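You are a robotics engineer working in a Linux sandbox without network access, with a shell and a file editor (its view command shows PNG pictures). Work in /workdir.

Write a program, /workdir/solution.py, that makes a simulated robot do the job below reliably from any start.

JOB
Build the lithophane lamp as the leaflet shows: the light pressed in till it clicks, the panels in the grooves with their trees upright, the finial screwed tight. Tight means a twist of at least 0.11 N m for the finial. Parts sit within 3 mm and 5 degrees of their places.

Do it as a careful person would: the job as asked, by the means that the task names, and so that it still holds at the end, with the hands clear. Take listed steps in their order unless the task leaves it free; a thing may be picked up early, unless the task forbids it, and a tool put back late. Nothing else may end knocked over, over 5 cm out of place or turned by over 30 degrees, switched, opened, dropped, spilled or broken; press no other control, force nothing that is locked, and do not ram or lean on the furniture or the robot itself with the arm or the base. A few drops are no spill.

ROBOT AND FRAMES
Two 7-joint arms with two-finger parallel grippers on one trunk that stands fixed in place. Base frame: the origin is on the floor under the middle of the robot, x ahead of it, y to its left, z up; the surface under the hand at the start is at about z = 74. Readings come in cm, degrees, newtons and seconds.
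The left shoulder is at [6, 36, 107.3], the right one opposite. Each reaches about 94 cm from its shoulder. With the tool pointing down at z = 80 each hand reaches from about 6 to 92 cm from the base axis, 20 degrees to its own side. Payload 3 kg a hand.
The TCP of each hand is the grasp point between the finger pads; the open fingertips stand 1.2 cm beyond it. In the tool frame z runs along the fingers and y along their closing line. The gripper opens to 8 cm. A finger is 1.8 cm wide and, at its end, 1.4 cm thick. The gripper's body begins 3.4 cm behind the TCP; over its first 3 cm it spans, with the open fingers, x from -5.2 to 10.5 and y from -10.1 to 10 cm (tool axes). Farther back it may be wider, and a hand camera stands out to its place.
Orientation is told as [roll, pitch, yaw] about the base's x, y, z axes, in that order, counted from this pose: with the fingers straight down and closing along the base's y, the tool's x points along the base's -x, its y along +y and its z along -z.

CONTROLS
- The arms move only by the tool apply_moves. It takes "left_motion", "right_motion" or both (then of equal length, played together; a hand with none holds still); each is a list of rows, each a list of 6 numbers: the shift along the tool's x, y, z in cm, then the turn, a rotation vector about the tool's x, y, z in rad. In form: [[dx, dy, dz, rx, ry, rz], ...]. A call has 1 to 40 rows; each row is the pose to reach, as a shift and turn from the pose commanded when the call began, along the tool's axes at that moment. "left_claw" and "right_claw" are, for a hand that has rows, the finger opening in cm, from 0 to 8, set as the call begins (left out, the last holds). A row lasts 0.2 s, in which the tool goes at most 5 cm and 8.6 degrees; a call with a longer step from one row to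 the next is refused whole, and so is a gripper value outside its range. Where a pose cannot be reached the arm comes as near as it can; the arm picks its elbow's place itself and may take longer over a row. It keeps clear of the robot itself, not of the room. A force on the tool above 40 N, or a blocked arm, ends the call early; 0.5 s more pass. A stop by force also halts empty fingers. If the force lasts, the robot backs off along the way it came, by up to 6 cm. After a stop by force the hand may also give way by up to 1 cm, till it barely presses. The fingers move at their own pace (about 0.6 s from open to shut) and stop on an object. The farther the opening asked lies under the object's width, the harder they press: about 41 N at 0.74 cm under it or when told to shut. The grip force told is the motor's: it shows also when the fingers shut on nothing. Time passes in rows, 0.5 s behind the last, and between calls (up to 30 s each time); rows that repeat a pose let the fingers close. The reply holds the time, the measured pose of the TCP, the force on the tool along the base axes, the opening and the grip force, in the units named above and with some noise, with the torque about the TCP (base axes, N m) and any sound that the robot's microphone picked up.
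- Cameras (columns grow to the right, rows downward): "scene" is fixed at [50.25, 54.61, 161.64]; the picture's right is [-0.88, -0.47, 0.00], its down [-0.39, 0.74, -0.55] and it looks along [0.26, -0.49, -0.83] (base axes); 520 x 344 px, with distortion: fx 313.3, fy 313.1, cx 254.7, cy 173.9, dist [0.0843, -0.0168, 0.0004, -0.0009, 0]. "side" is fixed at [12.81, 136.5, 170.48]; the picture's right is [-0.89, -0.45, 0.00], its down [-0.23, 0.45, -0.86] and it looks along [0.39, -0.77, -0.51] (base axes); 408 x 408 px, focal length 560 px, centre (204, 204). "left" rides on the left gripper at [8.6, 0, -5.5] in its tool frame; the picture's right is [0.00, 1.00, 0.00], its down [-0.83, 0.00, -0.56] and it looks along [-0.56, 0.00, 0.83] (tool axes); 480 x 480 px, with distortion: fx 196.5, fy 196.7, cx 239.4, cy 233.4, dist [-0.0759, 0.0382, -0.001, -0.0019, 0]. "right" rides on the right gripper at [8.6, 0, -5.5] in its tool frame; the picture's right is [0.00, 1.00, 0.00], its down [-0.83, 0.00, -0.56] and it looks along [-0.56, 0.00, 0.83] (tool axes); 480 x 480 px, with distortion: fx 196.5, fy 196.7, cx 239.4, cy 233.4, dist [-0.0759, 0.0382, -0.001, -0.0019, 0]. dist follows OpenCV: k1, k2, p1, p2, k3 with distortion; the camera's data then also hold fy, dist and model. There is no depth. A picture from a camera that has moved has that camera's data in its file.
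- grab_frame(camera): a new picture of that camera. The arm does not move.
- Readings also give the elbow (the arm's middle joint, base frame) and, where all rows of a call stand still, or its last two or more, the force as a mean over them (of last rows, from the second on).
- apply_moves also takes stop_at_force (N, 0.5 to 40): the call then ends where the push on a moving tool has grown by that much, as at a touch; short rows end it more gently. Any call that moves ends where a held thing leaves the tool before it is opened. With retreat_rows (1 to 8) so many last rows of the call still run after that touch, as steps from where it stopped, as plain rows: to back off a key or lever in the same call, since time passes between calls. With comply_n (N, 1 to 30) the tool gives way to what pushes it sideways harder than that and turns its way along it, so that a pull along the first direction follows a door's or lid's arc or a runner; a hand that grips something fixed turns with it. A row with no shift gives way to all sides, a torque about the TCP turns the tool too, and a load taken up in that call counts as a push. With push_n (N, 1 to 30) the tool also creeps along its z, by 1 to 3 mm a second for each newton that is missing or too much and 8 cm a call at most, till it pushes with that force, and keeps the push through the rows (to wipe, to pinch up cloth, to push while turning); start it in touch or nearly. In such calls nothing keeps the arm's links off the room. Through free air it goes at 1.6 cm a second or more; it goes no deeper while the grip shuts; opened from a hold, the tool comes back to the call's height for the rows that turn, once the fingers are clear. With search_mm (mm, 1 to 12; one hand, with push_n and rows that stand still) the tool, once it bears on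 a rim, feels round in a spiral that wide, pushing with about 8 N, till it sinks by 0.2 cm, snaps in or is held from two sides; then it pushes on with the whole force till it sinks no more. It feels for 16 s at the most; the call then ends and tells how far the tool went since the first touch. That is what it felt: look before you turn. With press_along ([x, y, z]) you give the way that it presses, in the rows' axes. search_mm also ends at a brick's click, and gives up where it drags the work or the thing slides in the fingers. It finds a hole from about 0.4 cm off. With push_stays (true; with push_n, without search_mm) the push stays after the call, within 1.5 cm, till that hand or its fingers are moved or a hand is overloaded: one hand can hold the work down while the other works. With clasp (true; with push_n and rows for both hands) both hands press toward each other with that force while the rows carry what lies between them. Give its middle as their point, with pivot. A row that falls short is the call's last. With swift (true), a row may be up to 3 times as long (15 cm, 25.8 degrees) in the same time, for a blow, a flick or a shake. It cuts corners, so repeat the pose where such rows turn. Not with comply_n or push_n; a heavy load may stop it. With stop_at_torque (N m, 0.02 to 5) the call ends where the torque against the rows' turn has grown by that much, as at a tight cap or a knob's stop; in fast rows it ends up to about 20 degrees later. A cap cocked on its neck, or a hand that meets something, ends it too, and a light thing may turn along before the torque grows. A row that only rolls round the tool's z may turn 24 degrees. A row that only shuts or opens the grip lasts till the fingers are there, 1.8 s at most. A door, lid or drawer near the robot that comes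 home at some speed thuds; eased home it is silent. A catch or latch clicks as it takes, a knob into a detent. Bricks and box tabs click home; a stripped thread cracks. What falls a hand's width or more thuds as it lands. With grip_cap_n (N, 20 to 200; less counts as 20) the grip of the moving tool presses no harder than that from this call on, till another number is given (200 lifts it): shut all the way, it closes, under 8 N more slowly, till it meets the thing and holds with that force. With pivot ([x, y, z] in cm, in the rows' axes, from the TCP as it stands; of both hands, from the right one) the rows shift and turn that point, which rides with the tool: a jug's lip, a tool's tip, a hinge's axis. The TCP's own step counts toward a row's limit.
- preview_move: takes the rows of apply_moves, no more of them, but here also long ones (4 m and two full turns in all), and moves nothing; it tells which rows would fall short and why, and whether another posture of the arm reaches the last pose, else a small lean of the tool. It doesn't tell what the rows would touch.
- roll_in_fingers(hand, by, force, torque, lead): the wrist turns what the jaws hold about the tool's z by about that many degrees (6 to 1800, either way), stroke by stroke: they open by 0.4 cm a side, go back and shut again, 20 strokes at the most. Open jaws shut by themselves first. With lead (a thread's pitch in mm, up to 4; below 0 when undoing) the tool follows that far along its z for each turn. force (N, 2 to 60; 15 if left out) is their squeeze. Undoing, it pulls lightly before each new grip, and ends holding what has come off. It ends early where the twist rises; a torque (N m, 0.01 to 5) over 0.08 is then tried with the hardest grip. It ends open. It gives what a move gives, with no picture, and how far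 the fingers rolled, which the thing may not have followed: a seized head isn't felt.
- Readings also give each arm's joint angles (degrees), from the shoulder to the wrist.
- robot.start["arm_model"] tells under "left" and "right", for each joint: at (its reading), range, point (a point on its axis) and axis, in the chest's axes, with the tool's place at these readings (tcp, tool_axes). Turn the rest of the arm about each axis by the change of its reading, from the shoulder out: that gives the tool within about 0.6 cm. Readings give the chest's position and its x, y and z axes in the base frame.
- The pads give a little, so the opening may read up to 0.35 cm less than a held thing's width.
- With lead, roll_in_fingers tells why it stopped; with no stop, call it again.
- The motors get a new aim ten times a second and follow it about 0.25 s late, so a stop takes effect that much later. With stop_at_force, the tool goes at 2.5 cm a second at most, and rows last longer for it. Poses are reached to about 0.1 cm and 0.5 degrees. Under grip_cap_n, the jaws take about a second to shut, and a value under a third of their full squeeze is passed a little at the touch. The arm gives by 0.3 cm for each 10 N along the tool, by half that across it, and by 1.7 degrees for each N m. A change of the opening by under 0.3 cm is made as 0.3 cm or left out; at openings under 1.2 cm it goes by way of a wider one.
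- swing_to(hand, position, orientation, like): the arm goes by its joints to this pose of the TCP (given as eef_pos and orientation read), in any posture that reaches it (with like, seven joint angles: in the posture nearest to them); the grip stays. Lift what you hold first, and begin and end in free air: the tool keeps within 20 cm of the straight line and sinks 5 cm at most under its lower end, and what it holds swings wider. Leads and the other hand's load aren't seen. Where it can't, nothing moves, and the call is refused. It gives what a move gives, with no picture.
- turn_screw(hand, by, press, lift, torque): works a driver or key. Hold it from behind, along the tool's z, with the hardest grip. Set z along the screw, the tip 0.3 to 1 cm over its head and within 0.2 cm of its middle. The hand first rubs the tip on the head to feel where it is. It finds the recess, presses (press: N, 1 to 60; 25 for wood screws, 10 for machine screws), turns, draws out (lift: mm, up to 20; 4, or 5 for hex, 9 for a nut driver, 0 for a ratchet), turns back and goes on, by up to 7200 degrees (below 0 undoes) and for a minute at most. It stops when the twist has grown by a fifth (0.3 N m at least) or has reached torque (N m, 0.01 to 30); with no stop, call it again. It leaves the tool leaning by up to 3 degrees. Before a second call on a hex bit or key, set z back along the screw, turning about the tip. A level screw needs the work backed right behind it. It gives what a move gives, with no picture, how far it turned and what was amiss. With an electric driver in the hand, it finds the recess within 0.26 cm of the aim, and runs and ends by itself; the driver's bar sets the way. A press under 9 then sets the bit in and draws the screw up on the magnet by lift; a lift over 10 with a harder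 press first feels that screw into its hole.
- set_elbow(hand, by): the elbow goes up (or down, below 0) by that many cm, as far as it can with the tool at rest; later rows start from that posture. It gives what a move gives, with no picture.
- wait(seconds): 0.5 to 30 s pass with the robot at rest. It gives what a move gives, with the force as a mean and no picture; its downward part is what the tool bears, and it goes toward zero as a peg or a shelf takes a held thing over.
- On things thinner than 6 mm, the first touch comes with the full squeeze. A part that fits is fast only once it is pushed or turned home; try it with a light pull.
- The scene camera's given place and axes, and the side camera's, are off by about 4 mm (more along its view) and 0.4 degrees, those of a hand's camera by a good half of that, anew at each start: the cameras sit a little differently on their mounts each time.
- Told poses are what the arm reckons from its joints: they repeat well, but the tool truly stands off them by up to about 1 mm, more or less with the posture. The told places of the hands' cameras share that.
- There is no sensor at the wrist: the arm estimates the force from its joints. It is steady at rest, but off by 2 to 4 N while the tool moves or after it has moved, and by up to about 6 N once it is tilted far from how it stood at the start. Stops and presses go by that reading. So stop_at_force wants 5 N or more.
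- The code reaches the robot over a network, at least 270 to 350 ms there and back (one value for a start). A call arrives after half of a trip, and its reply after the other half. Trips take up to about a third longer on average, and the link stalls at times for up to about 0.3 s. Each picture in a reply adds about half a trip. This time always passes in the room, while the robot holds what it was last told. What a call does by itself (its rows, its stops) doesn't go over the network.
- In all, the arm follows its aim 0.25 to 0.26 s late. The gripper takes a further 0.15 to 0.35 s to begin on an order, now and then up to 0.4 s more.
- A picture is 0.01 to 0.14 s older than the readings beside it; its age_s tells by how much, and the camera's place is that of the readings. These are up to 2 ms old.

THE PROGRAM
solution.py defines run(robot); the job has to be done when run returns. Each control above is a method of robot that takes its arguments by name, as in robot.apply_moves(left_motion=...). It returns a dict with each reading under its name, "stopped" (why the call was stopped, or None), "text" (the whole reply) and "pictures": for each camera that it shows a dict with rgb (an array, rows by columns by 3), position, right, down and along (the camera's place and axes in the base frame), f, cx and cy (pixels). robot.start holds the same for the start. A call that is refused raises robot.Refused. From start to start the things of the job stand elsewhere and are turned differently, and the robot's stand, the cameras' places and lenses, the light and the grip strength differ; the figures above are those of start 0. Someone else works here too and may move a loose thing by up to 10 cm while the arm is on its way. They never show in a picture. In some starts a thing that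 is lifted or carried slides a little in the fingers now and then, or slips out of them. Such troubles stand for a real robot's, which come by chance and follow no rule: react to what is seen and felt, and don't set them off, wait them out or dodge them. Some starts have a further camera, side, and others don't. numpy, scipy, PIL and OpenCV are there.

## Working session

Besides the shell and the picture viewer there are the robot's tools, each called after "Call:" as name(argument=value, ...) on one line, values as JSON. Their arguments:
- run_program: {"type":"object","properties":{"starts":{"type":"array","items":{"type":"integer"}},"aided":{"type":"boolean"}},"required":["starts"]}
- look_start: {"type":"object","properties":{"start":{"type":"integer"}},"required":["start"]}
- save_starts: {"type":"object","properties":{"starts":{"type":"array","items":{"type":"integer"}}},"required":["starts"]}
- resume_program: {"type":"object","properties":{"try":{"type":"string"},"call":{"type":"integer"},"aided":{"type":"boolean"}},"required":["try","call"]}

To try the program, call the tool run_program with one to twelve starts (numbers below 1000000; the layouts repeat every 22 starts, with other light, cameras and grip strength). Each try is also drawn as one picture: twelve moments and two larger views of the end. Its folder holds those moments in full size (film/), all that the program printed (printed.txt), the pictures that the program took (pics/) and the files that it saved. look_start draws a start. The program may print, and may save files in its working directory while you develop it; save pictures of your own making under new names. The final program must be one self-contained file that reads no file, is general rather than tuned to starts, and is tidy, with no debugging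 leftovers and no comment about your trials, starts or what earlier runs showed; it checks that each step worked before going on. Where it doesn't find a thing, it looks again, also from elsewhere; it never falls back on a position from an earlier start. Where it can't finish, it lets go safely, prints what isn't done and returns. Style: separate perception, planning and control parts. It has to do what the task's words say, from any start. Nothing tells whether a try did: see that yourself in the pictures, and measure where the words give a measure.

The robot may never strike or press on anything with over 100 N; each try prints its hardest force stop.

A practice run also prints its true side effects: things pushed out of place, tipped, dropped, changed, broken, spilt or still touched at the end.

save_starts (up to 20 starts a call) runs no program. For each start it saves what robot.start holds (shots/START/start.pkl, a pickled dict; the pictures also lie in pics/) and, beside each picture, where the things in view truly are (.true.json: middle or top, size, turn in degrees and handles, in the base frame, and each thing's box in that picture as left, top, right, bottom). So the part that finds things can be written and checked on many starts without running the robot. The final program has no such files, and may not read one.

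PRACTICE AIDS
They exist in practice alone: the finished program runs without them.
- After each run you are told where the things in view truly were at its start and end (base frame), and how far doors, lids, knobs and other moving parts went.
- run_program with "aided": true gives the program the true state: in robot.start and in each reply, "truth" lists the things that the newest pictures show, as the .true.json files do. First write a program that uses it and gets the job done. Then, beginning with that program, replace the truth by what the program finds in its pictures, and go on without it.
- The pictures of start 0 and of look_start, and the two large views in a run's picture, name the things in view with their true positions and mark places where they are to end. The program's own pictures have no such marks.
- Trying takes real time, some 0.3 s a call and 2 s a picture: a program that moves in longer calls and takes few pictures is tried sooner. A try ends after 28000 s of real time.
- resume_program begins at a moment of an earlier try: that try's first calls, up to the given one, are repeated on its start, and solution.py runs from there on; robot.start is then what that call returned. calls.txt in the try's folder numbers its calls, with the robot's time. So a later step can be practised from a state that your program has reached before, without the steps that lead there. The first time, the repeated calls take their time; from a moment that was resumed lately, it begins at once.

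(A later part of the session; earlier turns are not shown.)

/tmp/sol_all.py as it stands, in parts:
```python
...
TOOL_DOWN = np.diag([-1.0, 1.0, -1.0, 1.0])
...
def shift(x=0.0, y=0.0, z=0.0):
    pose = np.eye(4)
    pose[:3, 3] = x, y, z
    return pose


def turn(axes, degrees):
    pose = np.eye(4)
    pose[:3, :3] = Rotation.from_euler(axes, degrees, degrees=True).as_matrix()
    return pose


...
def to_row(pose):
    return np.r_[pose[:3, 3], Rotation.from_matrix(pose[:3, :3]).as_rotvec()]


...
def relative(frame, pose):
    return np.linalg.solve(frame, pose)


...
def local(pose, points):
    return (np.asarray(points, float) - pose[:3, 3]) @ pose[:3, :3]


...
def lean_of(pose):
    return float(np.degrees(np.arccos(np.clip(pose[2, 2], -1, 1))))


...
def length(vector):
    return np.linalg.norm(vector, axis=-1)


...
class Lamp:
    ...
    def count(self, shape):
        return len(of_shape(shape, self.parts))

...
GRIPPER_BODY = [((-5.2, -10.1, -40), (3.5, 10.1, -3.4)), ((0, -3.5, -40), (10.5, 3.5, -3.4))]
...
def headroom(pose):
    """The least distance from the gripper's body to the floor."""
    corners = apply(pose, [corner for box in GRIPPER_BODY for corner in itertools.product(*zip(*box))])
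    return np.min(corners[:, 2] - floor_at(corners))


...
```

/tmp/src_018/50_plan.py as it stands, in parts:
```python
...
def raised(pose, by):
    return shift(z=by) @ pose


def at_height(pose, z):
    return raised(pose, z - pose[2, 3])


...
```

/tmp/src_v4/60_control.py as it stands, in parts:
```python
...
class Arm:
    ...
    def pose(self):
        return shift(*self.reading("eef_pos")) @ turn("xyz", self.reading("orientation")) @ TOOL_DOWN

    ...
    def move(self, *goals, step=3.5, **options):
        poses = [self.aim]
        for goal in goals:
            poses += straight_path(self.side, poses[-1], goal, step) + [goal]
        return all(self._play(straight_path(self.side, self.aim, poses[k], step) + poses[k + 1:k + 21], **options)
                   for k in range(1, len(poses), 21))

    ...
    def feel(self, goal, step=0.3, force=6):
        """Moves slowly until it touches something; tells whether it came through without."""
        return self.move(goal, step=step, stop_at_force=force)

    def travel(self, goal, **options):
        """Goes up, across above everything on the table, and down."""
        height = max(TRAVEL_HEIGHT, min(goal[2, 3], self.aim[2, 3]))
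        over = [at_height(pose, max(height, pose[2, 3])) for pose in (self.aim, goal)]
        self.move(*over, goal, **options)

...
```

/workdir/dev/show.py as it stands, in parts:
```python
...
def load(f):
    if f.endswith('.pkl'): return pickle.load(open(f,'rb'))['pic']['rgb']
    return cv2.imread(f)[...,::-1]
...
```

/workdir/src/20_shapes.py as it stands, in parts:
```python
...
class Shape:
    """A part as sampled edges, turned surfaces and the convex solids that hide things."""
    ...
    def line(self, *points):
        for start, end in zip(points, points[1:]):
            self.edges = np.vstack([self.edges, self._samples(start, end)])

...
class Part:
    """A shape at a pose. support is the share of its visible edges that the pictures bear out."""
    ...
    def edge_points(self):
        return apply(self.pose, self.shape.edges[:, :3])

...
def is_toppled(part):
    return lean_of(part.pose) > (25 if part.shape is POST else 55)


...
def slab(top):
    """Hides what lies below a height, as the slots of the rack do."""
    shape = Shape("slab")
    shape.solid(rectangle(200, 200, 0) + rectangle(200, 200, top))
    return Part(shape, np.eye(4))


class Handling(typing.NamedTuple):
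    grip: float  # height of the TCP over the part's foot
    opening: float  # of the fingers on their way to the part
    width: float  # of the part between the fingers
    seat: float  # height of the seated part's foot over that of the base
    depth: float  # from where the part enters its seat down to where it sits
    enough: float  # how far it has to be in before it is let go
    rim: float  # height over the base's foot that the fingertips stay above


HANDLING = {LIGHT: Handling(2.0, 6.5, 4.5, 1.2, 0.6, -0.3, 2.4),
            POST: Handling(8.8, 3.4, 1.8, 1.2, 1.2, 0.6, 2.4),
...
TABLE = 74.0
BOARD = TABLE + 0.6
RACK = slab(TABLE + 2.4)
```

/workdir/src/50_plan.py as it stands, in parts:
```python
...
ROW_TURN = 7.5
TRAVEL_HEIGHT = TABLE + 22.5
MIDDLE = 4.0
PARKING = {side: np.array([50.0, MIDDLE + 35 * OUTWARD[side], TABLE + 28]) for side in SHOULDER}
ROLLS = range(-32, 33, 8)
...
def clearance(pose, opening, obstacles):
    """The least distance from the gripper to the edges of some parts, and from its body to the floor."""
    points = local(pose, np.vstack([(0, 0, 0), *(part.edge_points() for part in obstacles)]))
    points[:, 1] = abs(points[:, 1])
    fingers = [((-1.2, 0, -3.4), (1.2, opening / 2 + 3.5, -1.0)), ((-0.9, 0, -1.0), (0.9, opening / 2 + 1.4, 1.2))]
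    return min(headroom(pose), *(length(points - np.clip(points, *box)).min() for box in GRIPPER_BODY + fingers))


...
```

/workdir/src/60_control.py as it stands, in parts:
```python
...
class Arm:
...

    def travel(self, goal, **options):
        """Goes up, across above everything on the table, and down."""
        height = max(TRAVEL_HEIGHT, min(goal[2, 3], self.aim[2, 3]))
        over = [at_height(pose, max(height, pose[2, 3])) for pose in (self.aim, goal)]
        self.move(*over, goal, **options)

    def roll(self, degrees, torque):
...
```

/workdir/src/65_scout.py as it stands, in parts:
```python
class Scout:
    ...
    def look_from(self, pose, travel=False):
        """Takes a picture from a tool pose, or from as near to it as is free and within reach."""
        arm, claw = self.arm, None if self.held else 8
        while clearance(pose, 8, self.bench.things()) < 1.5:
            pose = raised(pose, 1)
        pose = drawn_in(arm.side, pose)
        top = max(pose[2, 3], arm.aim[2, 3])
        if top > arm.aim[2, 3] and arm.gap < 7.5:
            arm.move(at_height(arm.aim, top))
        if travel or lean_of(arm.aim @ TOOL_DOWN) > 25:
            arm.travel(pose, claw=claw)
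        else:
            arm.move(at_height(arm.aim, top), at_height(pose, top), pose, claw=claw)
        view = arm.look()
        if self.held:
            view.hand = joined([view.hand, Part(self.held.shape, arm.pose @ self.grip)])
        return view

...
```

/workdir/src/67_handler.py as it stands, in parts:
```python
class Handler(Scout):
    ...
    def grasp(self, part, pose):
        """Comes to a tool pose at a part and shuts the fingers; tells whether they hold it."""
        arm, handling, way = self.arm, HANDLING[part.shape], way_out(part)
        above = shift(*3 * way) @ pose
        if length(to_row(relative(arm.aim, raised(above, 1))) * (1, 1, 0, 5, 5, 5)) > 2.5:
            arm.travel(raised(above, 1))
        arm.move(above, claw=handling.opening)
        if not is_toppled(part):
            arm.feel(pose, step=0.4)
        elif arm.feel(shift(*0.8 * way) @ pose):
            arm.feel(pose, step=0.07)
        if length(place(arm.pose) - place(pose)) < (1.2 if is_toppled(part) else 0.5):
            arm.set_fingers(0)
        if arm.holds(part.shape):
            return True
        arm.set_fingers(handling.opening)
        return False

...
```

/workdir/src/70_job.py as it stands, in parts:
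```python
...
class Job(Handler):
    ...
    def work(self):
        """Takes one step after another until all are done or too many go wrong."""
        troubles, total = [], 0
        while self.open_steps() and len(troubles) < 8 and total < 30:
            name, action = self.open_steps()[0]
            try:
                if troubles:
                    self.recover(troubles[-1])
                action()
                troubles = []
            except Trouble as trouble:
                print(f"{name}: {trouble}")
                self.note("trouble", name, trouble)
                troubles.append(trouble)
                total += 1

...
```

```bash
cd /workdir && python - <<'E'
import json,glob
for f in glob.glob(f'shots/1/pics/*.true.json'):
    t=json.load(open(f)); t=t if isinstance(t,list) else t['things']
    for x in t:
        if 'bin' in x['name'] or 'board' in x['name']: print(f,x)
E
cat dev/calls.py; cat dev/ev.sh; cat dev/lib.py | head -80; grep -n -i "stop\|touch" runs/046_start43/printed.txt | head -30; grep -n -i "stop\|touch" runs/046_start45/printed.txt | head -30
```

```text
shots/1/pics/000_side.true.json {'name': 'lamp panel board', 'centre': [79.4, -14.7, 75.2], 'size': [30.0, 19.0, 2.4], 'yaw': -94.0, 'tilt': 0, 'foot_top_z': [74.0, 76.4], 'box': [84, 117, 181, 216]}
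shots/1/pics/000_side.true.json {'name': 'lamp roof board', 'centre': [79.0, 36.9, 74.3], 'size': [30.0, 19.0, 0.6], 'yaw': -84.0, 'tilt': 0, 'foot_top_z': [74.0, 74.6], 'box': [134, 261, 278, 408]}
shots/1/pics/000_side.true.json {'name': 'laundry bin', 'centre': [82.0, -47.5, 78.2], 'size': [28.0, 23.0, 8.5], 'yaw': 0.0, 'tilt': 0, 'foot_top_z': [74.0, 82.5], 'box': [29, 33, 145, 124]}
shots/1/pics/000_scene.true.json {'name': 'lamp panel board', 'centre': [79.4, -14.7, 75.2], 'size': [30.0, 19.0, 2.4], 'yaw': -94.0, 'tilt': 0, 'foot_top_z': [74.0, 76.4], 'box': [234, 101, 314, 175]}
shots/1/pics/000_scene.true.json {'name': 'lamp roof board', 'centre': [79.0, 36.9, 74.3], 'size': [30.0, 19.0, 0.6], 'yaw': -84.0, 'tilt': 0, 'foot_top_z': [74.0, 74.6], 'box': [137, 202, 252, 330]}
shots/1/pics/000_scene.true.json {'name': 'laundry bin', 'centre': [82.0, -47.5, 78.2], 'size': [28.0, 23.0, 8.5], 'yaw': 0.0, 'tilt': 0, 'foot_top_z': [74.0, 82.5], 'box': [266, 40, 351, 106]}
shots/1/pics/000_right.true.json {'name': 'lamp panel board', 'centre': [79.4, -14.7, 75.2], 'size': [30.0, 19.0, 2.4], 'yaw': -94.0, 'tilt': 0, 'foot_top_z': [74.0, 76.4], 'box': [167, 195, 342, 280]}
shots/1/pics/000_right.true.json {'name': 'lamp roof board', 'centre': [79.0, 36.9, 74.3], 'size': [30.0, 19.0, 0.6], 'yaw': -84.0, 'tilt': 0, 'foot_top_z': [74.0, 74.6], 'box': [409, 202, 504, 283]}
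shots/1/pics/000_right.true.json {'name': 'laundry bin', 'centre': [82.0, -47.5, 78.2], 'size': [28.0, 23.0, 8.5], 'yaw': 0.0, 'tilt': 0, 'foot_top_z': [74.0, 82.5], 'box': [-34, 190, 160, 334]}
shots/1/pics/000_left.true.json {'name': 'lamp panel board', 'centre': [79.4, -14.7, 75.2], 'size': [30.0, 19.0, 2.4], 'yaw': -94.0, 'tilt': 0, 'foot_top_z': [74.0, 76.4], 'box': [-23, 237, 144, 301]}
shots/1/pics/000_left.true.json {'name': 'lamp roof board', 'centre': [79.0, 36.9, 74.3], 'size': [30.0, 19.0, 0.6], 'yaw': -84.0, 'tilt': 0, 'foot_top_z': [74.0, 74.6], 'box': [226, 232, 370, 302]}
shots/1/pics/000_left.true.json {'name': 'laundry bin', 'centre': [82.0, -47.5, 78.2], 'size': [28.0, 23.0, 8.5], 'yaw': 0.0, 'tilt': 0, 'foot_top_z': [74.0, 82.5], 'box': [-36, 264, 28, 350]}
import pickle,sys
d,h,a,b=sys.argv[1:5]
log=pickle.load(open(d+'/log.pkl','rb'))
for i in range(int(a),int(b)+1):
    n,k,o=log[i]
    if n!='grab_frame' and isinstance(o,dict): print(i,len(k.get(h+'_motion',[])),*[str(o[h+'_'+x]).replace(', ',' ') for x in ('eef_pos','orientation','force','finger_gap')],k.get(h+'_claw',''),o.get('heard') or '',(o['stopped'] or '')[10:90])
# usage: ev.sh rundir from-call to-call
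grep "##\|  !" $1/spy.txt | awk -v a=$2 -v b=$3 '$1>=a && $1<=b' | tr -s ' ' | sed -E 's/\(.* hand\): the force on the tool changed by as much as was asked.{0,6}/TOUCH/; s/\[ /[/g; s/ \]/]/g; s/^([0-9]+) [0-9.]+/\1/' | cut -c1-150
import glob,pickle,sys,types,os
import numpy as np, cv2
np.set_printoptions(precision=3,suppress=True,linewidth=170)
src=''.join(open(f).read() for f in sorted(glob.glob('/workdir/src/[0-8]*.py')))
open('/tmp/sol_all.py','w').write(src)
exec(compile(src,'/tmp/sol_all.py','exec'),globals())
def oldview(f,mounts):
    d=pickle.load(open(f,'rb')); r=d['read']; p=d['pic']
    h=min(('left','right'),key=lambda h:abs(np.linalg.norm(np.array(r[h+'_eef_pos'])-p['position'])-10.2))
    T=shift(*r[h+'_eef_pos'])@turn('xyz',r[h+'_orientation'])@TOOL_DOWN
    v=View(p,mounts[h],Part(hand_shape(r[h+'_finger_gap']),T)); v.truth=d['truth']; v.h=h; v.name=os.path.basename(f)
    return v
NAMES={'lamp base':'BASE','puck light':'LIGHT','grooved post':'POST','picture panel':'PANEL','lamp roof':'ROOF','finial':'FINIAL'}
def tparts(truth,name=None):
    o=[]
    for t in truth:
        if t['name'] in NAMES:
            s=globals()[NAMES[t['name']]]
            if name and s.name!=name: continue
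            p=Part(s,upright(np.r_[t['centre'][:2],t['foot_top_z'][0] if t['tilt']==0 and s.name in('roof','finial') else t['centre'][2]-s.height/2],t['yaw']+(90 if s.name=='panel' else 0))); p.tilt=t['tilt']; o.append(p)
    return o
def overlay(v,parts,others=(),sc=4,box=None,size=None,gam=0.6,hand=False):
    E=[v.edges(p,[*parts,*others]) for p in parts]
    P=np.vstack([v.project(e[0]) for e in E])
    if box is None:
        if len(P)==0: box=(0,0,480,480)
        else:
            lo,hi=P.min(0),P.max(0); c=(lo+hi)/2; r=min(240,max(hi-lo)/2+12); c=np.clip(c,r,480-r); box=[int(c[0]-r),int(c[1]-r),int(c[0]-r)+int(2*r),int(c[1]-r)+int(2*r)]
    if size: sc=size/(box[2]-box[0])
    im=(255*np.clip(v.image[box[1]:box[3],box[0]:box[2]]/255,0,1)**gam).astype(np.uint8)
    im=cv2.resize(im,(round(im.shape[1]*sc),round(im.shape[0]*sc)),interpolation=cv2.INTER_CUBIC)
    for e in E:
        if not len(e[0]): continue
        off,cl=v.match(v.project(e[0]),e[1])
        for u,o,c in zip(v.project(e[0]),off,cl):
            q=((u-box[:2]+.5)*sc-.5)
            cv2.circle(im,(int(round(q[0])),int(round(q[1]))),1,(0,255,0) if c*np.exp(-o*o)>.4 else (255,0,0),-1)
    if hand:
        g=np.stack(np.meshgrid(np.arange(-30,30,.25),np.arange(-30,30,.25),[20]),-1).reshape(-1,3); g=apply(v.pose,g)
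        for u in v.project(g[v.hand.hides(g,place(v.pose))]):
            q=((u-box[:2]+.5)*sc-.5); cv2.circle(im,(int(q[0]),int(q[1])),0,(0,0,255),-1)
    return np.ascontiguousarray(im[::-1,::-1])
def sheet(ims,cols,name='a'):
    H=max(i.shape[0] for i in ims);W=max(i.shape[1] for i in ims)
    ims=[cv2.copyMakeBorder(i,0,H-i.shape[0],0,W-i.shape[1],cv2.BORDER_CONSTANT) for i in ims]
    while len(ims)%cols: ims.append(np.zeros_like(ims[0]))
    cv2.imwrite('/workdir/view/'+name+'.png',np.vstack([np.hstack(ims[i:i+cols]) for i in range(0,len(ims),cols)])[...,::-1])
def row(p):
    r=to_row(p); return np.r_[r[:3],np.degrees(r[3:])]
import inspect
def tune(builder,sets,keys,rounds=3,step=0.04,refit=None,start=None):
    """sets: list of (views, part, others). Coordinate search on the builder's keyword dims."""
    D={k:v.default for k,v in inspect.signature(builder).parameters.items()}; D.update(start or {})
    def score(D):
        sh=builder(**D); a=b=0
        for V,p,o in sets:
            q=Part(sh,p.pose)
            for v in V:
                P,n,d=v.edges(q,o)
                if len(P):
                    off,c=v.match(v.project(P),n); a+=np.sum(d*c*np.exp(-off**2)); b+=d.sum()
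        return a/b
    for r in range(rounds):
        for k in keys:
            xs=np.arange(-2,3)*step; s=[score({**D,k:D[k]+x}) for x in xs]; i=int(np.argmax(s))
            dx=xs[i]
            if 0<i<4: dx+=step*0.5*(s[i+1]-s[i-1])/(2*s[i]-s[i+1]-s[i-1]+1e-12)
            D[k]=round(float(D[k]+dx),3)
        sh=builder(**D)
        for V,p,o in sets: p.shape=sh
        if refit: refit()
        print(round(score(D),3),{k:D[k] for k in keys},flush=True)
    return D
def load13(i):
    M={'left':Mount(),'right':Mount()}
    V={int(os.path.basename(f)[:2]):oldview(f,M) for f in sorted(glob.glob(f'/workdir/runs/013_start{i}/*.pkl'))}
    b=tparts(V[4].truth,'base')[0]; l=tparts(V[4].truth,'light')[0]
    R=8
    posts=tparts(V[29].truth,'post')
    fit([V[k] for k in (6,9,12,15,18,21,24,27,29)],{b:spread(.02,.02,.01,.05,.05,.5),M['right']:spread(.25,.25,.3,.2,.2,.2)},[l]+posts,R)
```

View /workdir/view/a.png

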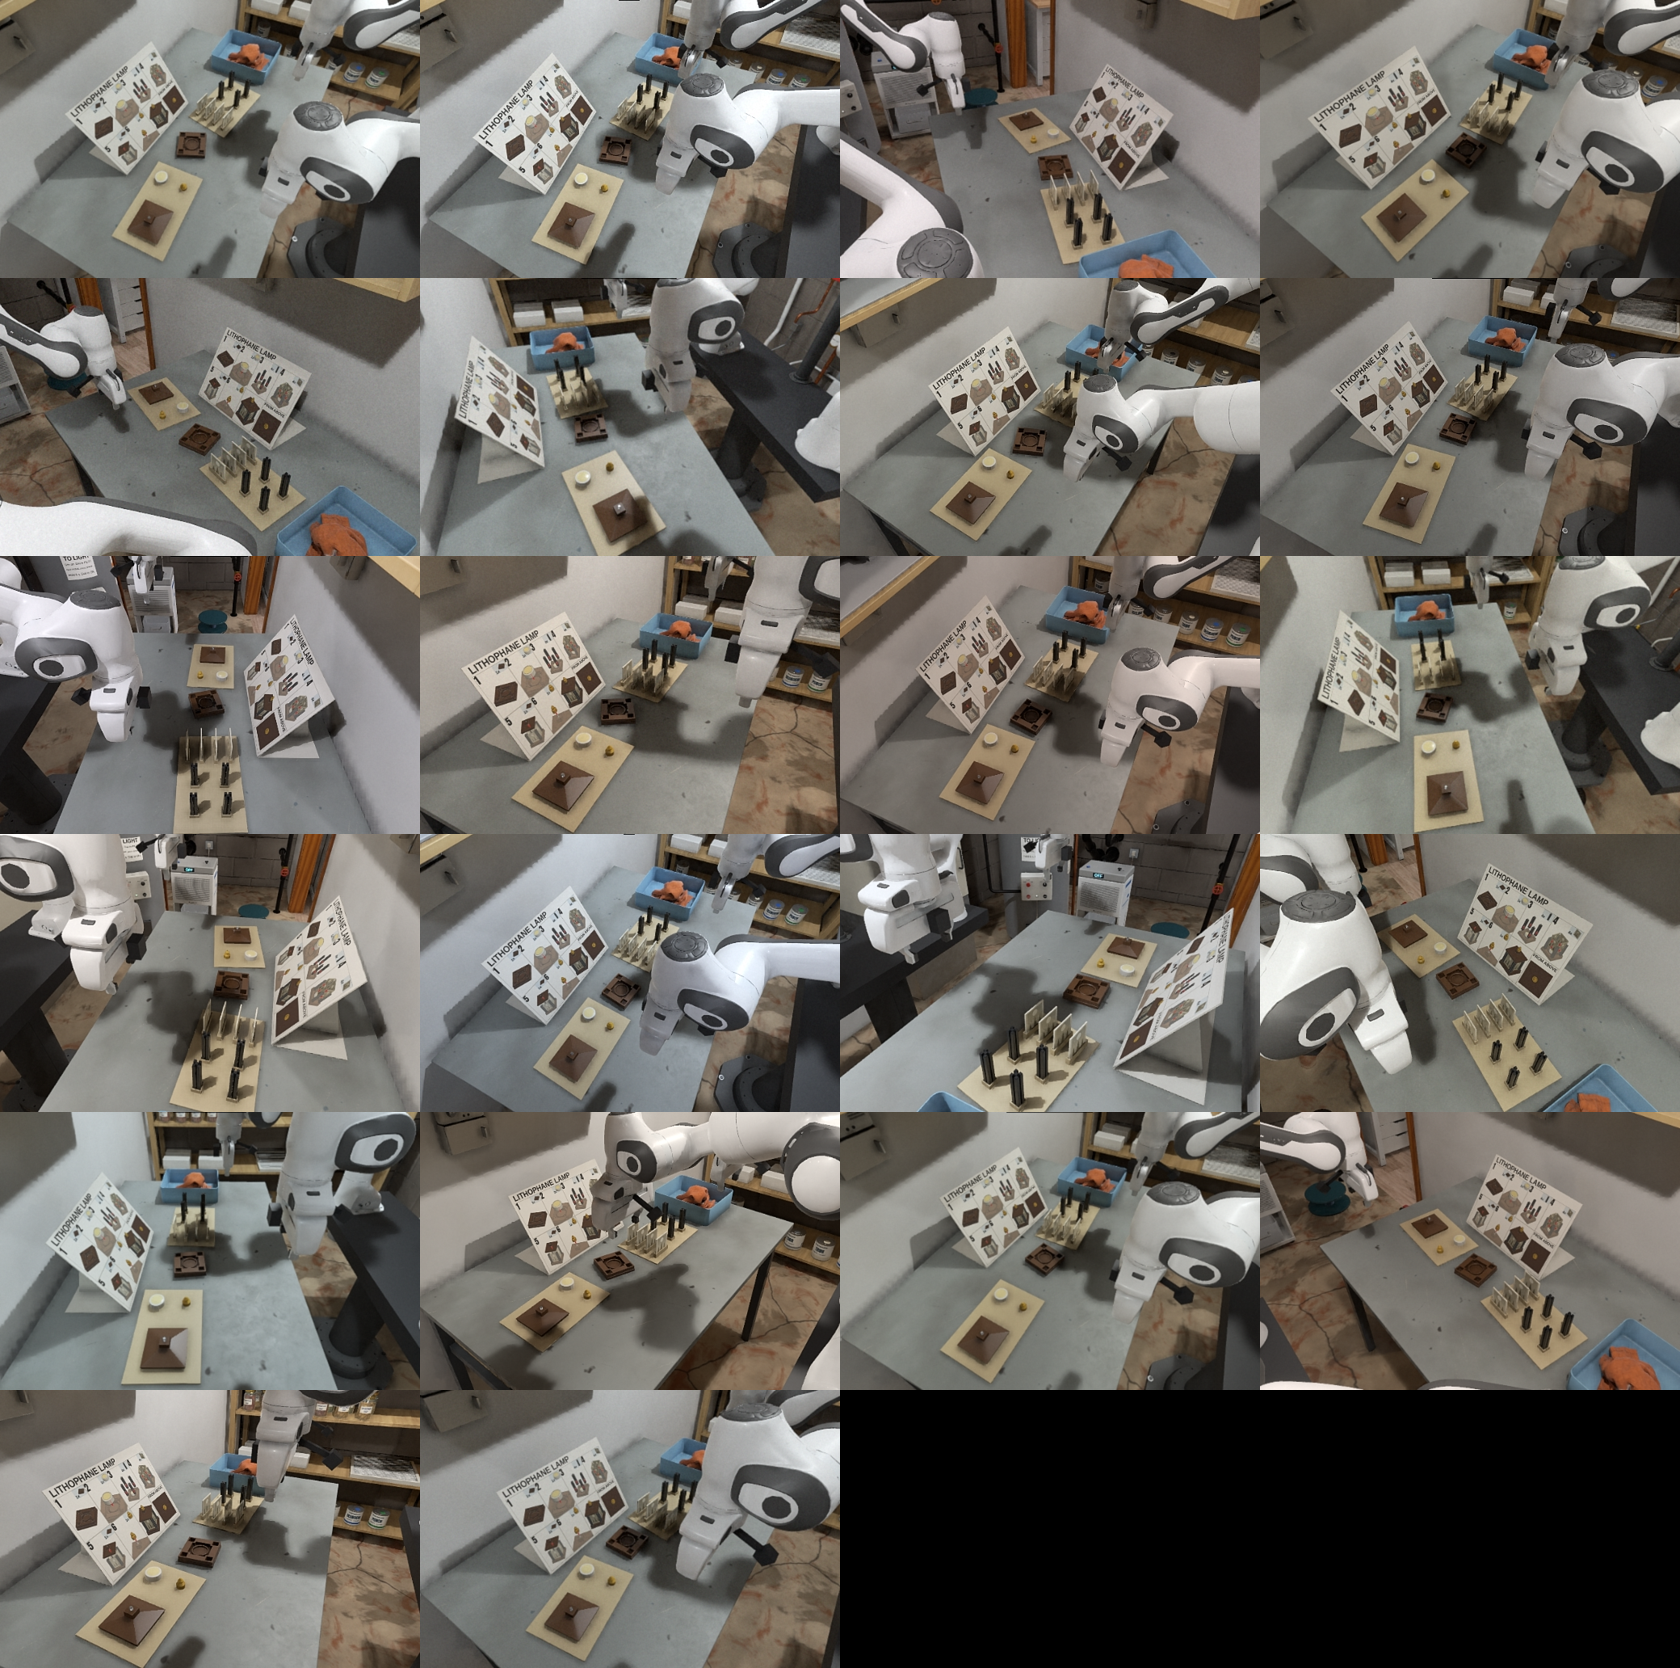

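```bash
cd /workdir && cat > dev/binhit.py <<'E'
exec(open('/workdir/dev/lib.py').read())
def box_pts(lo,hi,st=0.5):
    ax=[np.linspace(a,b,int((b-a)/st)+2) for a,b in zip(lo,hi)]
    return np.array(list(itertools.product(*ax)))
RIM=np.array([(x,y,z) for x,y,z in box_pts((68,-59,74),(96,-36,82.5)) if x<68.1 or y>-36.1])
for d in sys.argv[1:]:
    log=pickle.load(open(d+'/log.pkl','rb'))
    for i,(n,k,o) in enumerate(log):
        if n=='apply_moves' and isinstance(o,dict) and 'right_motion' in k:
            T=shift(*o['right_eef_pos'])@turn('xyz',o['right_orientation'])@TOOL_DOWN
            if T[1,3]>-24 or T[0,3]<58 or T[2,3]>90: continue
            L=local(T,RIM); D=[length(L-np.clip(L,*b)) for b in GRIPPER_BODY]
            if min(x.min() for x in D)<3 or o['stopped']:
                print(d[-7:],i,o['right_eef_pos'],o['right_orientation'],o['right_force'],'d',[round(x.min(),1) for x in D],L[np.minimum(*D).argmin()].round(1),'hr %.1f'%headroom(T),'STOP' if o['stopped'] else '',k.get('stop_at_force',''))
E
python dev/binhit.py runs/046_start43 runs/046_start45 | cut -c1-200
```

```text
start43 160 [67.39, -33.07, 82.02] [-24.3, 4.0, 41.2] [-3.2, 1.3, 2.4] d [np.float64(4.1), np.float64(4.1)] [ 1.5 -2.5  0.7] hr 6.5 STOP 
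start43 208 [83.22, -27.98, 83.38] [13.0, -1.6, -10.4] [2.1, 0.0, 0.5] d [np.float64(2.2), np.float64(5.2)] [ 3.4 -8.7 -1.2] hr 1.3  6
start43 209 [83.23, -27.98, 83.4] [13.0, -1.7, -10.2] [2.4, 0.0, 0.7] d [np.float64(2.2), np.float64(5.2)] [ 3.4 -8.7 -1.2] hr 1.3  
start43 259 [67.52, -32.31, 81.76] [-27.8, 3.3, 41.4] [-2.7, 1.1, 3.5] d [np.float64(4.3), np.float64(4.3)] [ 2.1 -3.   0.9] hr 5.8 STOP 
start43 271 [66.49, -33.69, 80.43] [-23.8, 4.5, 41.8] [0.7, -1.0, -0.5] d [np.float64(2.6), np.float64(2.6)] [ 0.6 -3.3 -0.8] hr 4.9  
start43 273 [66.35, -32.04, 79.38] [-23.8, 4.4, 42.0] [-0.6, -0.6, -2.4] d [np.float64(2.3), np.float64(2.7)] [ 1.7 -4.9 -1.1] hr 3.8  
start43 274 [66.57, -32.28, 78.9] [-23.8, 4.4, 41.9] [-0.4, -0.5, -3.1] d [np.float64(1.7), np.float64(2.2)] [ 1.7 -4.8 -1.7] hr 3.3 STOP 6
start43 275 [66.58, -32.28, 78.91] [-23.8, 4.4, 41.9] [-0.4, -0.6, -3.1] d [np.float64(1.7), np.float64(2.2)] [ 1.7 -4.8 -1.7] hr 3.3  
start43 296 [65.15, -30.83, 82.3] [-18.3, -14.6, 11.4] [-0.3, 2.2, 2.8] d [np.float64(5.4), np.float64(6.0)] [-1.8 -5.3  2. ] hr 6.8 STOP 
start43 309 [64.7, -29.96, 79.22] [-16.4, -12.8, 11.7] [0.1, -1.1, -1.0] d [np.float64(2.6), np.float64(5.2)] [-2.7 -7.1 -0.8] hr 3.3  
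start43 310 [64.84, -30.56, 77.12] [-16.4, -12.9, 11.7] [0.4, -1.4, -1.2] d [np.float64(0.5), np.float64(4.6)] [-3.1 -7.1 -2.9] hr 1.2  6
start43 311 [64.84, -30.76, 76.35] [-16.4, -12.8, 11.7] [0.1, -1.2, -0.5] d [np.float64(0.0), np.float64(4.5)] [-3.2 -8.  -3.5] hr 0.5  6
start43 312 [64.84, -30.76, 76.36] [-16.3, -12.8, 11.7] [-0.2, -1.0, -1.6] d [np.float64(0.0), np.float64(4.5)] [-3.1 -8.  -3.5] hr 0.5 STOP 
start45 148 [73.33, -30.79, 79.84] [-0.2, 5.1, -91.0] [0.9, -1.4, 0.0] d [np.float64(0.3), np.float64(4.9)] [-4.8 10.  -3.1] hr 6.3  
start45 150 [73.26, -30.78, 79.02] [-0.2, 5.4, -90.7] [0.0, -0.5, 0.7] d [np.float64(0.0), np.float64(4.8)] [-5.  -5.2 -3.5] hr 5.5  
start45 151 [73.35, -30.76, 78.48] [-0.1, 5.2, -90.7] [-0.3, -0.3, 1.6] d [np.float64(0.0), np.float64(4.8)] [-5.  -5.3 -3.5] hr 5.0 STOP 6
start45 152 [73.26, -30.78, 78.44] [-0.2, 5.2, -90.6] [0.9, -1.3, 2.6] d [np.float64(0.0), np.float64(4.8)] [-5.  -5.2 -3.6] hr 4.9  
start45 173 [73.28, -30.8, 79.96] [-0.2, 5.1, -91.1] [-0.1, -0.7, 0.2] d [np.float64(0.4), np.float64(4.9)] [-4.8 10.  -3. ] hr 6.4  
start45 175 [73.27, -30.79, 79.06] [-0.1, 5.5, -90.7] [0.0, -0.1, 0.0] d [np.float64(0.0), np.float64(4.8)] [-5.  -5.2 -3.5] hr 5.5  
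start45 176 [73.34, -30.74, 78.45] [0.1, 5.2, -90.9] [-0.2, -0.8, 1.4] d [np.float64(0.0), np.float64(4.8)] [-5.  -5.3 -3.6] hr 5.0 STOP 6
start45 177 [73.34, -30.75, 78.44] [0.0, 5.2, -90.9] [0.0, -0.8, 1.5] d [np.float64(0.0), np.float64(4.8)] [-5.  -5.3 -3.6] hr 5.0  
start45 198 [72.82, -29.75, 80.23] [0.1, 15.5, -91.7] [0.0, -1.7, 0.2] d [np.float64(0.0), np.float64(5.3)] [-5.2  8.1 -3.8] hr 5.7  
start45 219 [73.33, -30.87, 79.9] [0.0, 5.5, -90.7] [-0.9, -0.1, 0.0] d [np.float64(0.3), np.float64(4.8)] [-4.9 -5.3 -3.1] hr 6.4  
start45 221 [73.31, -30.75, 79.02] [0.0, 5.4, -90.7] [-1.8, -1.2, 0.2] d [np.float64(0.0), np.float64(4.9)] [-5.  -5.2 -3.5] hr 5.5  
start45 222 [73.31, -30.72, 78.46] [0.1, 5.0, -90.7] [-0.2, -0.4, 2.7] d [np.float64(0.0), np.float64(4.9)] [-5.1 -5.2 -3.6] hr 5.0 STOP 6
start45 223 [73.31, -30.74, 78.46] [0.1, 5.0, -90.7] [0.0, -0.2, 2.6] d [np.float64(0.0), np.float64(4.8)] [-5.  -5.2 -3.6] hr 5.0  
start45 244 [73.24, -30.79, 79.97] [-0.1, 5.3, -91.0] [0.4, -0.6, -0.7] d [np.float64(0.4), np.float64(4.9)] [-4.8 10.1 -3. ] hr 6.5  
start45 246 [73.28, -30.48, 79.06] [-0.2, 5.3, -90.9] [-0.8, -0.2, -1.3] d [np.float64(0.0), np.float64(5.1)] [-5.2 -1.3 -3.9] hr 5.5  
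start45 247 [73.34, -30.51, 78.49] [0.1, 4.9, -91.0] [-1.2, 0.7, -0.1] d [np.float64(0.0), np.float64(5.1)] [-5.2 -3.8 -4.5] hr 5.1 STOP 6
start45 248 [73.25, -30.49, 78.49] [0.1, 5.0, -91.0] [0.0, 0.0, -1.1] d [np.float64(0.0), np.float64(5.1)] [-5.2 -3.2 -4.5] hr 5.0  
```

```bash
cd /workdir && cp -r src /tmp/src_v5 && cat dev/ed.py && python - <<'E'
exec(open('dev/ed.py').read())
def rep(f,a,b):
    s=open('src/'+f).read(); assert s.count(a)==1,(f,a,s.count(a)); open('src/'+f,'w').write(s.replace(a,b))
rep('20_shapes.py','''class Handling(typing''','''def fence(height):
    """The bounds of the kit's part of the table; other things stand beyond them."""
    shape = Shape("fence")
    for z in np.linspace(1, 3, 3) / 3 * height:
        shape.line((67.5, -60, z), (67.5, -35.6, z), (95, -35.6, z), (95, 60, z))
    return Part(shape, shift(z=TABLE))


class Handling(typing''')
rep('20_shapes.py','RACK = slab(TABLE + 2.4)\n','RACK = slab(TABLE + 2.4)\nFENCE = fence(9)\n')
rep('20_shapes.py','Handling(2.0, 6.5, 4.5, 1.2, 0.6, -0.3, 2.4)','Handling(2.0, 6.5, 4.5, 1.2, 0.6, -0.45, 2.4)')
rep('50_plan.py','''    """The least distance from the gripper to the edges of some parts, and from its body to the floor."""
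    points = local(pose, np.vstack([(0, 0, 0), *(part.edge_points() for part in obstacles)]))''',
'''    """The least distance from the gripper to the fence and to some parts, and from its body to the floor."""
    points = local(pose, np.vstack([part.edge_points() for part in (FENCE, *obstacles)]))''')
rep('50_plan.py','TRAVEL_HEIGHT = TABLE + 22.5\n','TRAVEL_HEIGHT = TABLE + 22.5\nFREE_HEIGHT = TABLE + 12.0  # from here up, empty fingers are above all the parts\n')
rep('60_control.py','''    def travel(self, goal, **options):
        """Goes up, across above everything on the table, and down."""
        height = max(TRAVEL_HEIGHT, min(goal[2, 3], self.aim[2, 3]))
        over = [at_height(pose, max(height, pose[2, 3])) for pose in (self.aim, goal)]
        self.move(*over, goal, **options)
''','''    def travel(self, goal, height=TRAVEL_HEIGHT, **options):
        """Goes up, across at a height, and down; among the parts it goes by feel, and backs off what it meets."""
        height = max(height, FREE_HEIGHT, min(goal[2, 3], self.aim[2, 3]))
        way = ((self.aim, height), (goal, height), (goal, FREE_HEIGHT))
        self.move(*(at_height(pose, max(least, pose[2, 3])) for pose, least in way), **options)
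        if goal[2, 3] < FREE_HEIGHT and not self.feel(goal, step=0.5, force=10):
            self.move(raised(self.aim, 1), step=0.5)
''')
rep('65_scout.py','''        if travel or lean_of(arm.aim @ TOOL_DOWN) > 25:
            arm.travel(pose, claw=claw)
        else:
            arm.move(at_height(arm.aim, top), at_height(pose, top), pose, claw=claw)
''','''        arm.travel(pose, TRAVEL_HEIGHT if travel or lean_of(arm.aim @ TOOL_DOWN) > 25 else top, claw=claw)
''')
rep('67_handler.py','''        if length(to_row(relative(arm.aim, raised(above, 1))) * (1, 1, 0, 5, 5, 5)) > 2.5:
            arm.travel(raised(above, 1))
        arm.move(above, claw=handling.opening)
''','''        if is_toppled(part) or length(to_row(relative(arm.aim, above)) * (1, 1, 1, 5, 5, 5)) > 2.5:
            arm.travel(above, claw=handling.opening)
        else:
            arm.move(above, claw=handling.opening)
''')
rep('70_job.py','len(troubles) < 8 and total < 30','len(troubles) < 12 and total < 40')
E
python dev/calls.py runs/046_start43 right 362 377; echo; python dev/calls.py runs/046_start47 right 240 255
```

```text
def sub(f,*pairs):
    f=f if f[0]=='/' else '/workdir/'+f; s=open(f).read()
    for a,b in zip(pairs[::2],pairs[1::2]):
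        assert s.count(a)==1,(s.count(a),a)
        s=s.replace(a,b)
    open(f,'w').write(s)
def between(f,a,b,new):
    f=f if f[0]=='/' else '/workdir/'+f; s=open(f).read(); i=s.index(a); j=s.index(b,i+1) if b else len(s)
    open(f,'w').write(s[:i]+new+s[j:])
363 12 [51.87 -39.0 90.11] [0.0 0.1 67.2] [-1.8 -0.4 -0.1] 8.0 8  
365 21 [51.76 -34.73 96.55] [24.0 18.7 -55.8] [1.3 -1.3 -0.5] 8.0 8  
366 13 [51.79 -33.12 85.47] [-0.2 42.0 -110.0] [0.4 -0.2 0.3] 8.0 8  
368 18 [50.77 -35.89 79.77] [0.3 42.2 -149.6] [1.2 -0.9 -0.2] 8.0 8  
370 2 [50.66 -35.84 78.87] [0.3 42.2 -150.0] [2.0 0.6 0.5] 3.44 3.4  
371 9 [50.65 -35.83 76.67] [0.3 42.2 -150.0] [2.9 -0.4 2.7] 3.44   
372 13 [50.72 -35.84 75.92] [-0.2 42.3 -150.6] [1.5 -0.1 1.6] 3.44   
373 6 [50.72 -35.84 75.92] [-0.2 42.3 -150.6] [1.6 -0.1 1.7] 1.77 0  
374 4 [50.69 -35.85 78.85] [-0.2 42.3 -150.6] [0.6 0.4 -1.4] 1.77   
375 10 [50.64 -35.8 96.55] [-0.2 42.3 -150.6] [2.5 0.5 -0.5] 1.77   
376 21 [51.29 -20.72 96.47] [40.3 5.3 -39.2] [1.4 -0.4 0.1] 0.0  thud  row 17 (right hand): the held thing left the tool; the commanded pose is now th
377 6 [51.3 -20.7 96.47] [40.3 5.3 -39.2] [1.4 -0.9 -0.5] 3.4 3.4  

241 12 [50.36 -38.02 90.14] [0.1 -0.1 47.3] [0.4 0.6 0.7] 7.97 8  
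243 21 [51.48 -33.99 96.55] [18.2 29.7 -76.3] [-0.9 1.8 0.2] 7.97 8  
244 10 [51.75 -33.08 85.45] [-0.2 42.2 -110.2] [1.0 2.4 1.1] 7.97 8  
246 18 [50.68 -35.89 79.78] [0.0 42.0 -149.9] [0.0 2.1 0.2] 7.97 8  
248 2 [50.82 -35.99 78.91] [0.0 41.9 -149.6] [-0.1 3.0 0.0] 3.38 3.4  
249 9 [50.8 -36.02 76.68] [0.0 41.9 -149.6] [-0.1 1.9 1.3] 3.38   
250 13 [50.84 -36.0 75.91] [0.0 41.9 -149.6] [-0.6 1.4 0.5] 3.38   
251 6 [50.84 -36.0 75.91] [0.0 41.9 -149.6] [-0.5 1.4 0.6] 1.73 0  
252 4 [50.8 -36.03 78.88] [0.0 41.9 -149.5] [0.2 1.5 -1.0] 1.73   
253 10 [50.78 -35.95 96.49] [0.1 41.9 -149.5] [0.0 1.8 0.0] 1.73   
254 21 [53.99 -23.64 96.56] [38.4 13.1 -53.6] [0.7 1.8 1.7] 0.0  thud  row 15 (right hand): the held thing left the tool; the commanded pose is now th
255 6 [53.98 -23.63 96.56] [38.4 13.1 -53.6] [0.8 1.6 1.7] 3.4 3.4  
```

```bash
cd /workdir && (time python dev/plan_all.py 1 7 | cut -c1-220); python dev/topple.py 12 18
```

```text
0 [81. 15.] liL4/-56 [l0/-30] [l0/-30] poR0/-9 poR0/-9 poR0/-9 poR0/-9 paR0/-9 paR0/-9 paR8/-9 paR20/-9 roL0/4 fiL0/-11 2s
1 [77. 11.] liL0/21 [l0/-30] [l0/-30] poR0/-4 poR0/-4 poR0/-4 poR4/-4 paR0/-4 paR0/-4 paR12/-4 paR24/-4 roL0/6 fiL0/-9 2s
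2 [80.  4.] liL12/-5 [l12/-75] [l12/-75] poR0/-8 poR0/-8 poR0/-8 poR0/-8 paR0/-8 paR0/-8 paR8/-8 paR20/-8 roL0/10 fiL0/-20 1s
3 [81. 15.] liL4/-10 [l0/-30] [l0/-30] poR0/4 poR0/4 poR8/4 poR4/4 paR0/4 paR0/4 paR8/4 paR24/4 roL0/-10 fiL0/-25 2s
4 [84. 11.] liL16/-51 [l12/-30] [l12/-30] poR0/0 poR0/0 poR4/0 poR8/0 paR0/0 paR0/0 paR12/0 paR28/0 roL0/-6 fiL0/-6 2s
5 [74.  1.] liL32/-151 [l4/-75] [l4/-75] poR0/7 poR0/7 poR8/7 poR8/7 paR0/7 paR0/7 paR8/7 paR20/7 roL0/14 fiL0/-31 2s
6 [83. 16.] liL8/-73 [l4/-30] [l4/-30] poR0/0 poR0/0 poR0/0 poR4/0 paR0/0 paR0/0 paR8/0 paR20/0 roL8/2 fiL0/-13 2s
7 [84.  8.] liL32/-158 [l16/-15] [l16/-15] poR0/-6 poR0/-6 poR0/-6 poR0/-6 paR0/-6 paR0/-6 paR8/-6 paR20/-6 roL0/7 fiL0/-23 1s
8 [84.  5.] liL24/-124 [l20/-45] [l20/-15] poR0/1 poR0/1 poR8/1 poR4/1 paR0/1 paR0/1 paR8/1 paR20/1 roL8/-4 fiL0/-19 1s
9 [80.  4.] liL28/-77 [l16/-75] [l16/-75] poR0/-3 poR0/-3 poR4/-3 poR8/-3 paR0/-3 paR0/-3 paR12/-3 paR28/-3 roL0/-2 fiL0/-17 2s
10 [82. 11.] liL28/-149 [l4/-30] [l4/-30] poR0/-4 poR0/-4 poR0/-4 poR4/-4 paR0/-4 paR0/-4 paR8/-4 paR20/-4 roL12/1 fiL0/-29 1s
11 [78. 14.] liL0/-45 [l0/-30] [l0/-30] poR0/3 poR0/3 poR8/3 poR4/3 paR0/3 paR0/3 paR8/3 paR24/3 roL0/0 fiL0/-15 2s
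12 [80. 16.] liL4/-37 [l0/-30] [l0/-30] poR0/-5 poR0/-5 poR0/-5 poR4/-5 paR0/-5 paR0/-5 paR12/-5 paR24/-5 roL0/8 fiL0/-22 2s
13 [75.  9.] liL12/11 [l0/-30] [l0/-30] poR0/-5 poR0/-5 poR0/-5 poR8/-5 paR0/-5 paR0/-5 paR12/-5 paR28/-5 roL0/-4 fiL0/-19 2s
14 [82. 13.] liL8/-89 [l4/-30] [l4/-30] poR0/-10 poR0/-10 poR0/-10 poR0/-10 paR0/-10 paR0/-10 paR8/-10 paR20/-10 roL0/0 fiL0/-15 2s
15 [79. 16.] liL0/-68 [l0/-30] [l0/-30] poR0/-6 poR0/-6 poR0/-6 poR4/-6 paR0/-6 paR0/-6 paR12/-6 paR24/-6 roL0/7 fiL0/-8 2s
16 [77. 17.] liL16/-14 [l0/-30] [l0/-30] poR0/0 poR0/0 poR4/0 poR0/0 paR0/0 paR0/0 paR8/0 paR20/0 roL4/1 fiL0/-14 2s
17 [77. 16.] liL16/-13 [l0/-30] [l0/-30] poR0/0 poR0/0 poR4/0 poR0/0 paR0/0 paR0/0 paR8/0 paR20/0 roL4/2 fiL0/-13 2s
18 [73.  6.] liL16/-2 [l0/-30] [l0/-30] poR0/1 poR0/1 poR8/1 poR4/1 paR0/1 paR0/1 paR8/1 paR24/1 roL12/-2 fiL0/-17 2s
19 [72.  9.] liL16/-4 [l0/-30] [l0/-30] poR0/-6 poR0/-6 poR0/-6 poR0/-6 paR0/-6 paR0/-6 paR8/-6 paR20/-6 roL8/-4 fiL0/-19 2s
20 [77. 16.] liL4/-4 [l0/-30] [l0/-30] poR0/-3 poR0/-3 poR0/-3 poR4/-3 paR0/-3 paR0/-3 paR8/-3 paR20/-3 roL0/-4 fiL0/-19 2s
21 [82.  8.] liL16/-5 [l8/-15] [l8/-15] poR0/-6 poR0/-6 poR0/-6 poR0/-6 paR0/-6 paR0/-6 paR8/-6 paR20/-6 roL0/10 fiL0/-20 1s
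12 [ 75. -26.] m0 l16 l08 l00 l00 l00 l00 l00 l00 l00 l00 l00 I00 l16 l24 l24 l00 l00 l08 l00 l08 l00 l00 l16 l16 38s
12 [ 75. -26.] m1 l15 l08 l00 l00 l00 l00 l00 l00 l00 l00 I00 I00 I00 l16 l16 X89 l00 l08 l00 l00 l00 X89 l16 l15 30s
12 [ 75. -18.] m0 l16 l16 l16 l07 l00 I00 l00 I00 l32 l24 l24 I00 I00 I00 l00 l00 l00 l00 l00 l00 l00 l00 l16 l16 32s
12 [ 75. -18.] m1 l15 X89 X79 I00 l07 I00 l00 I00 X89 l16 l00 I00 I00 I00 l00 l00 l00 l00 l00 l00 l00 l00 l16 l15 28s
12 [ 83. -27.] m0 l16 l16 l08 l08 l16 l16 l00 l00 l00 l00 l00 I00 l16 l16 l16 l16 l08 l08 l00 l00 l00 l00 l16 l16 31s
12 [ 83. -27.] m1 X89 l16 l08 l16 l16 l08 l00 l00 l00 l00 l08 I00 l15 X89 X89 X89 X89 X89 l00 X89 X89 X89 X89 X89 29s
12 [ 84. -19.] m0 X96 l16 l16 X96 l00 l06 l00 l06 l08 l16 l16 l16 l16 l16 l00 l00 l00 l00 l08 l08 l08 l16 l16 l16 29s
12 [ 84. -19.] m1 X89 X89 X89 X89 I00 l00 l06 l04 l11 X73 X89 l15 I00 l16 l00 l00 l00 l00 l08 l08 l08 l16 l16 X89 25s
18 [ 77. -21.] m0 l16 l16 l16 l15 l08 I00 l00 I00 l00 l24 l24 I00 I00 l00 l00 l00 l00 l00 l00 l00 l00 l00 l16 l08 30s
18 [ 77. -21.] m1 l15 l15 X78 I00 l06 I00 X89 I00 l29 I16 l16 I00 I00 I00 l00 l00 l00 l00 l00 l00 l00 l00 l08 l08 25s
18 [ 77. -29.] m0 X89 l16 l16 l00 l00 l00 l00 l00 l00 l00 l00 I00 l24 X96 X96 l16 l00 l00 l00 l00 l00 l16 X96 X89 42s
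18 [ 77. -29.] m1 X74 l15 l08 l00 l00 l00 l00 l00 l00 l00 l00 I00 l16 X89 X89 X89 X89 X89 X89 X89 X89 X89 X89 X74 37s
18 [ 85. -21.] m0 X96 X96 X96 X96 X84 l06 l08 l06 l16 l07 l16 l16 l16 l16 l16 l00 l08 l08 l08 l16 l16 X96 l16 l16 28s
18 [ 85. -21.] m1 X89 X89 X89 X89 X67 l04 X89 l08 X61 I00 X79 l15 I00 I00 l16 l00 l08 l08 l08 l15 l16 X89 X89 X89 23s
18 [ 86. -29.] m0 X96 X96 X96 X96 X96 l16 l16 l08 l00 l00 l16 l16 X89 X89 X96 X96 X96 X96 l16 X96 X96 X96 X96 X96 36s
18 [ 86. -29.] m1 X89 X89 X89 X89 X89 l15 l15 l08 l00 l00 l00 l08 l15 l23 X89 X89 X89 X89 X89 X89 X89 X89 X89 X89 28s
none 92 stuck 0 of 384
real	0m49.786s
user	0m49.877s
sys	0m0.044s
```

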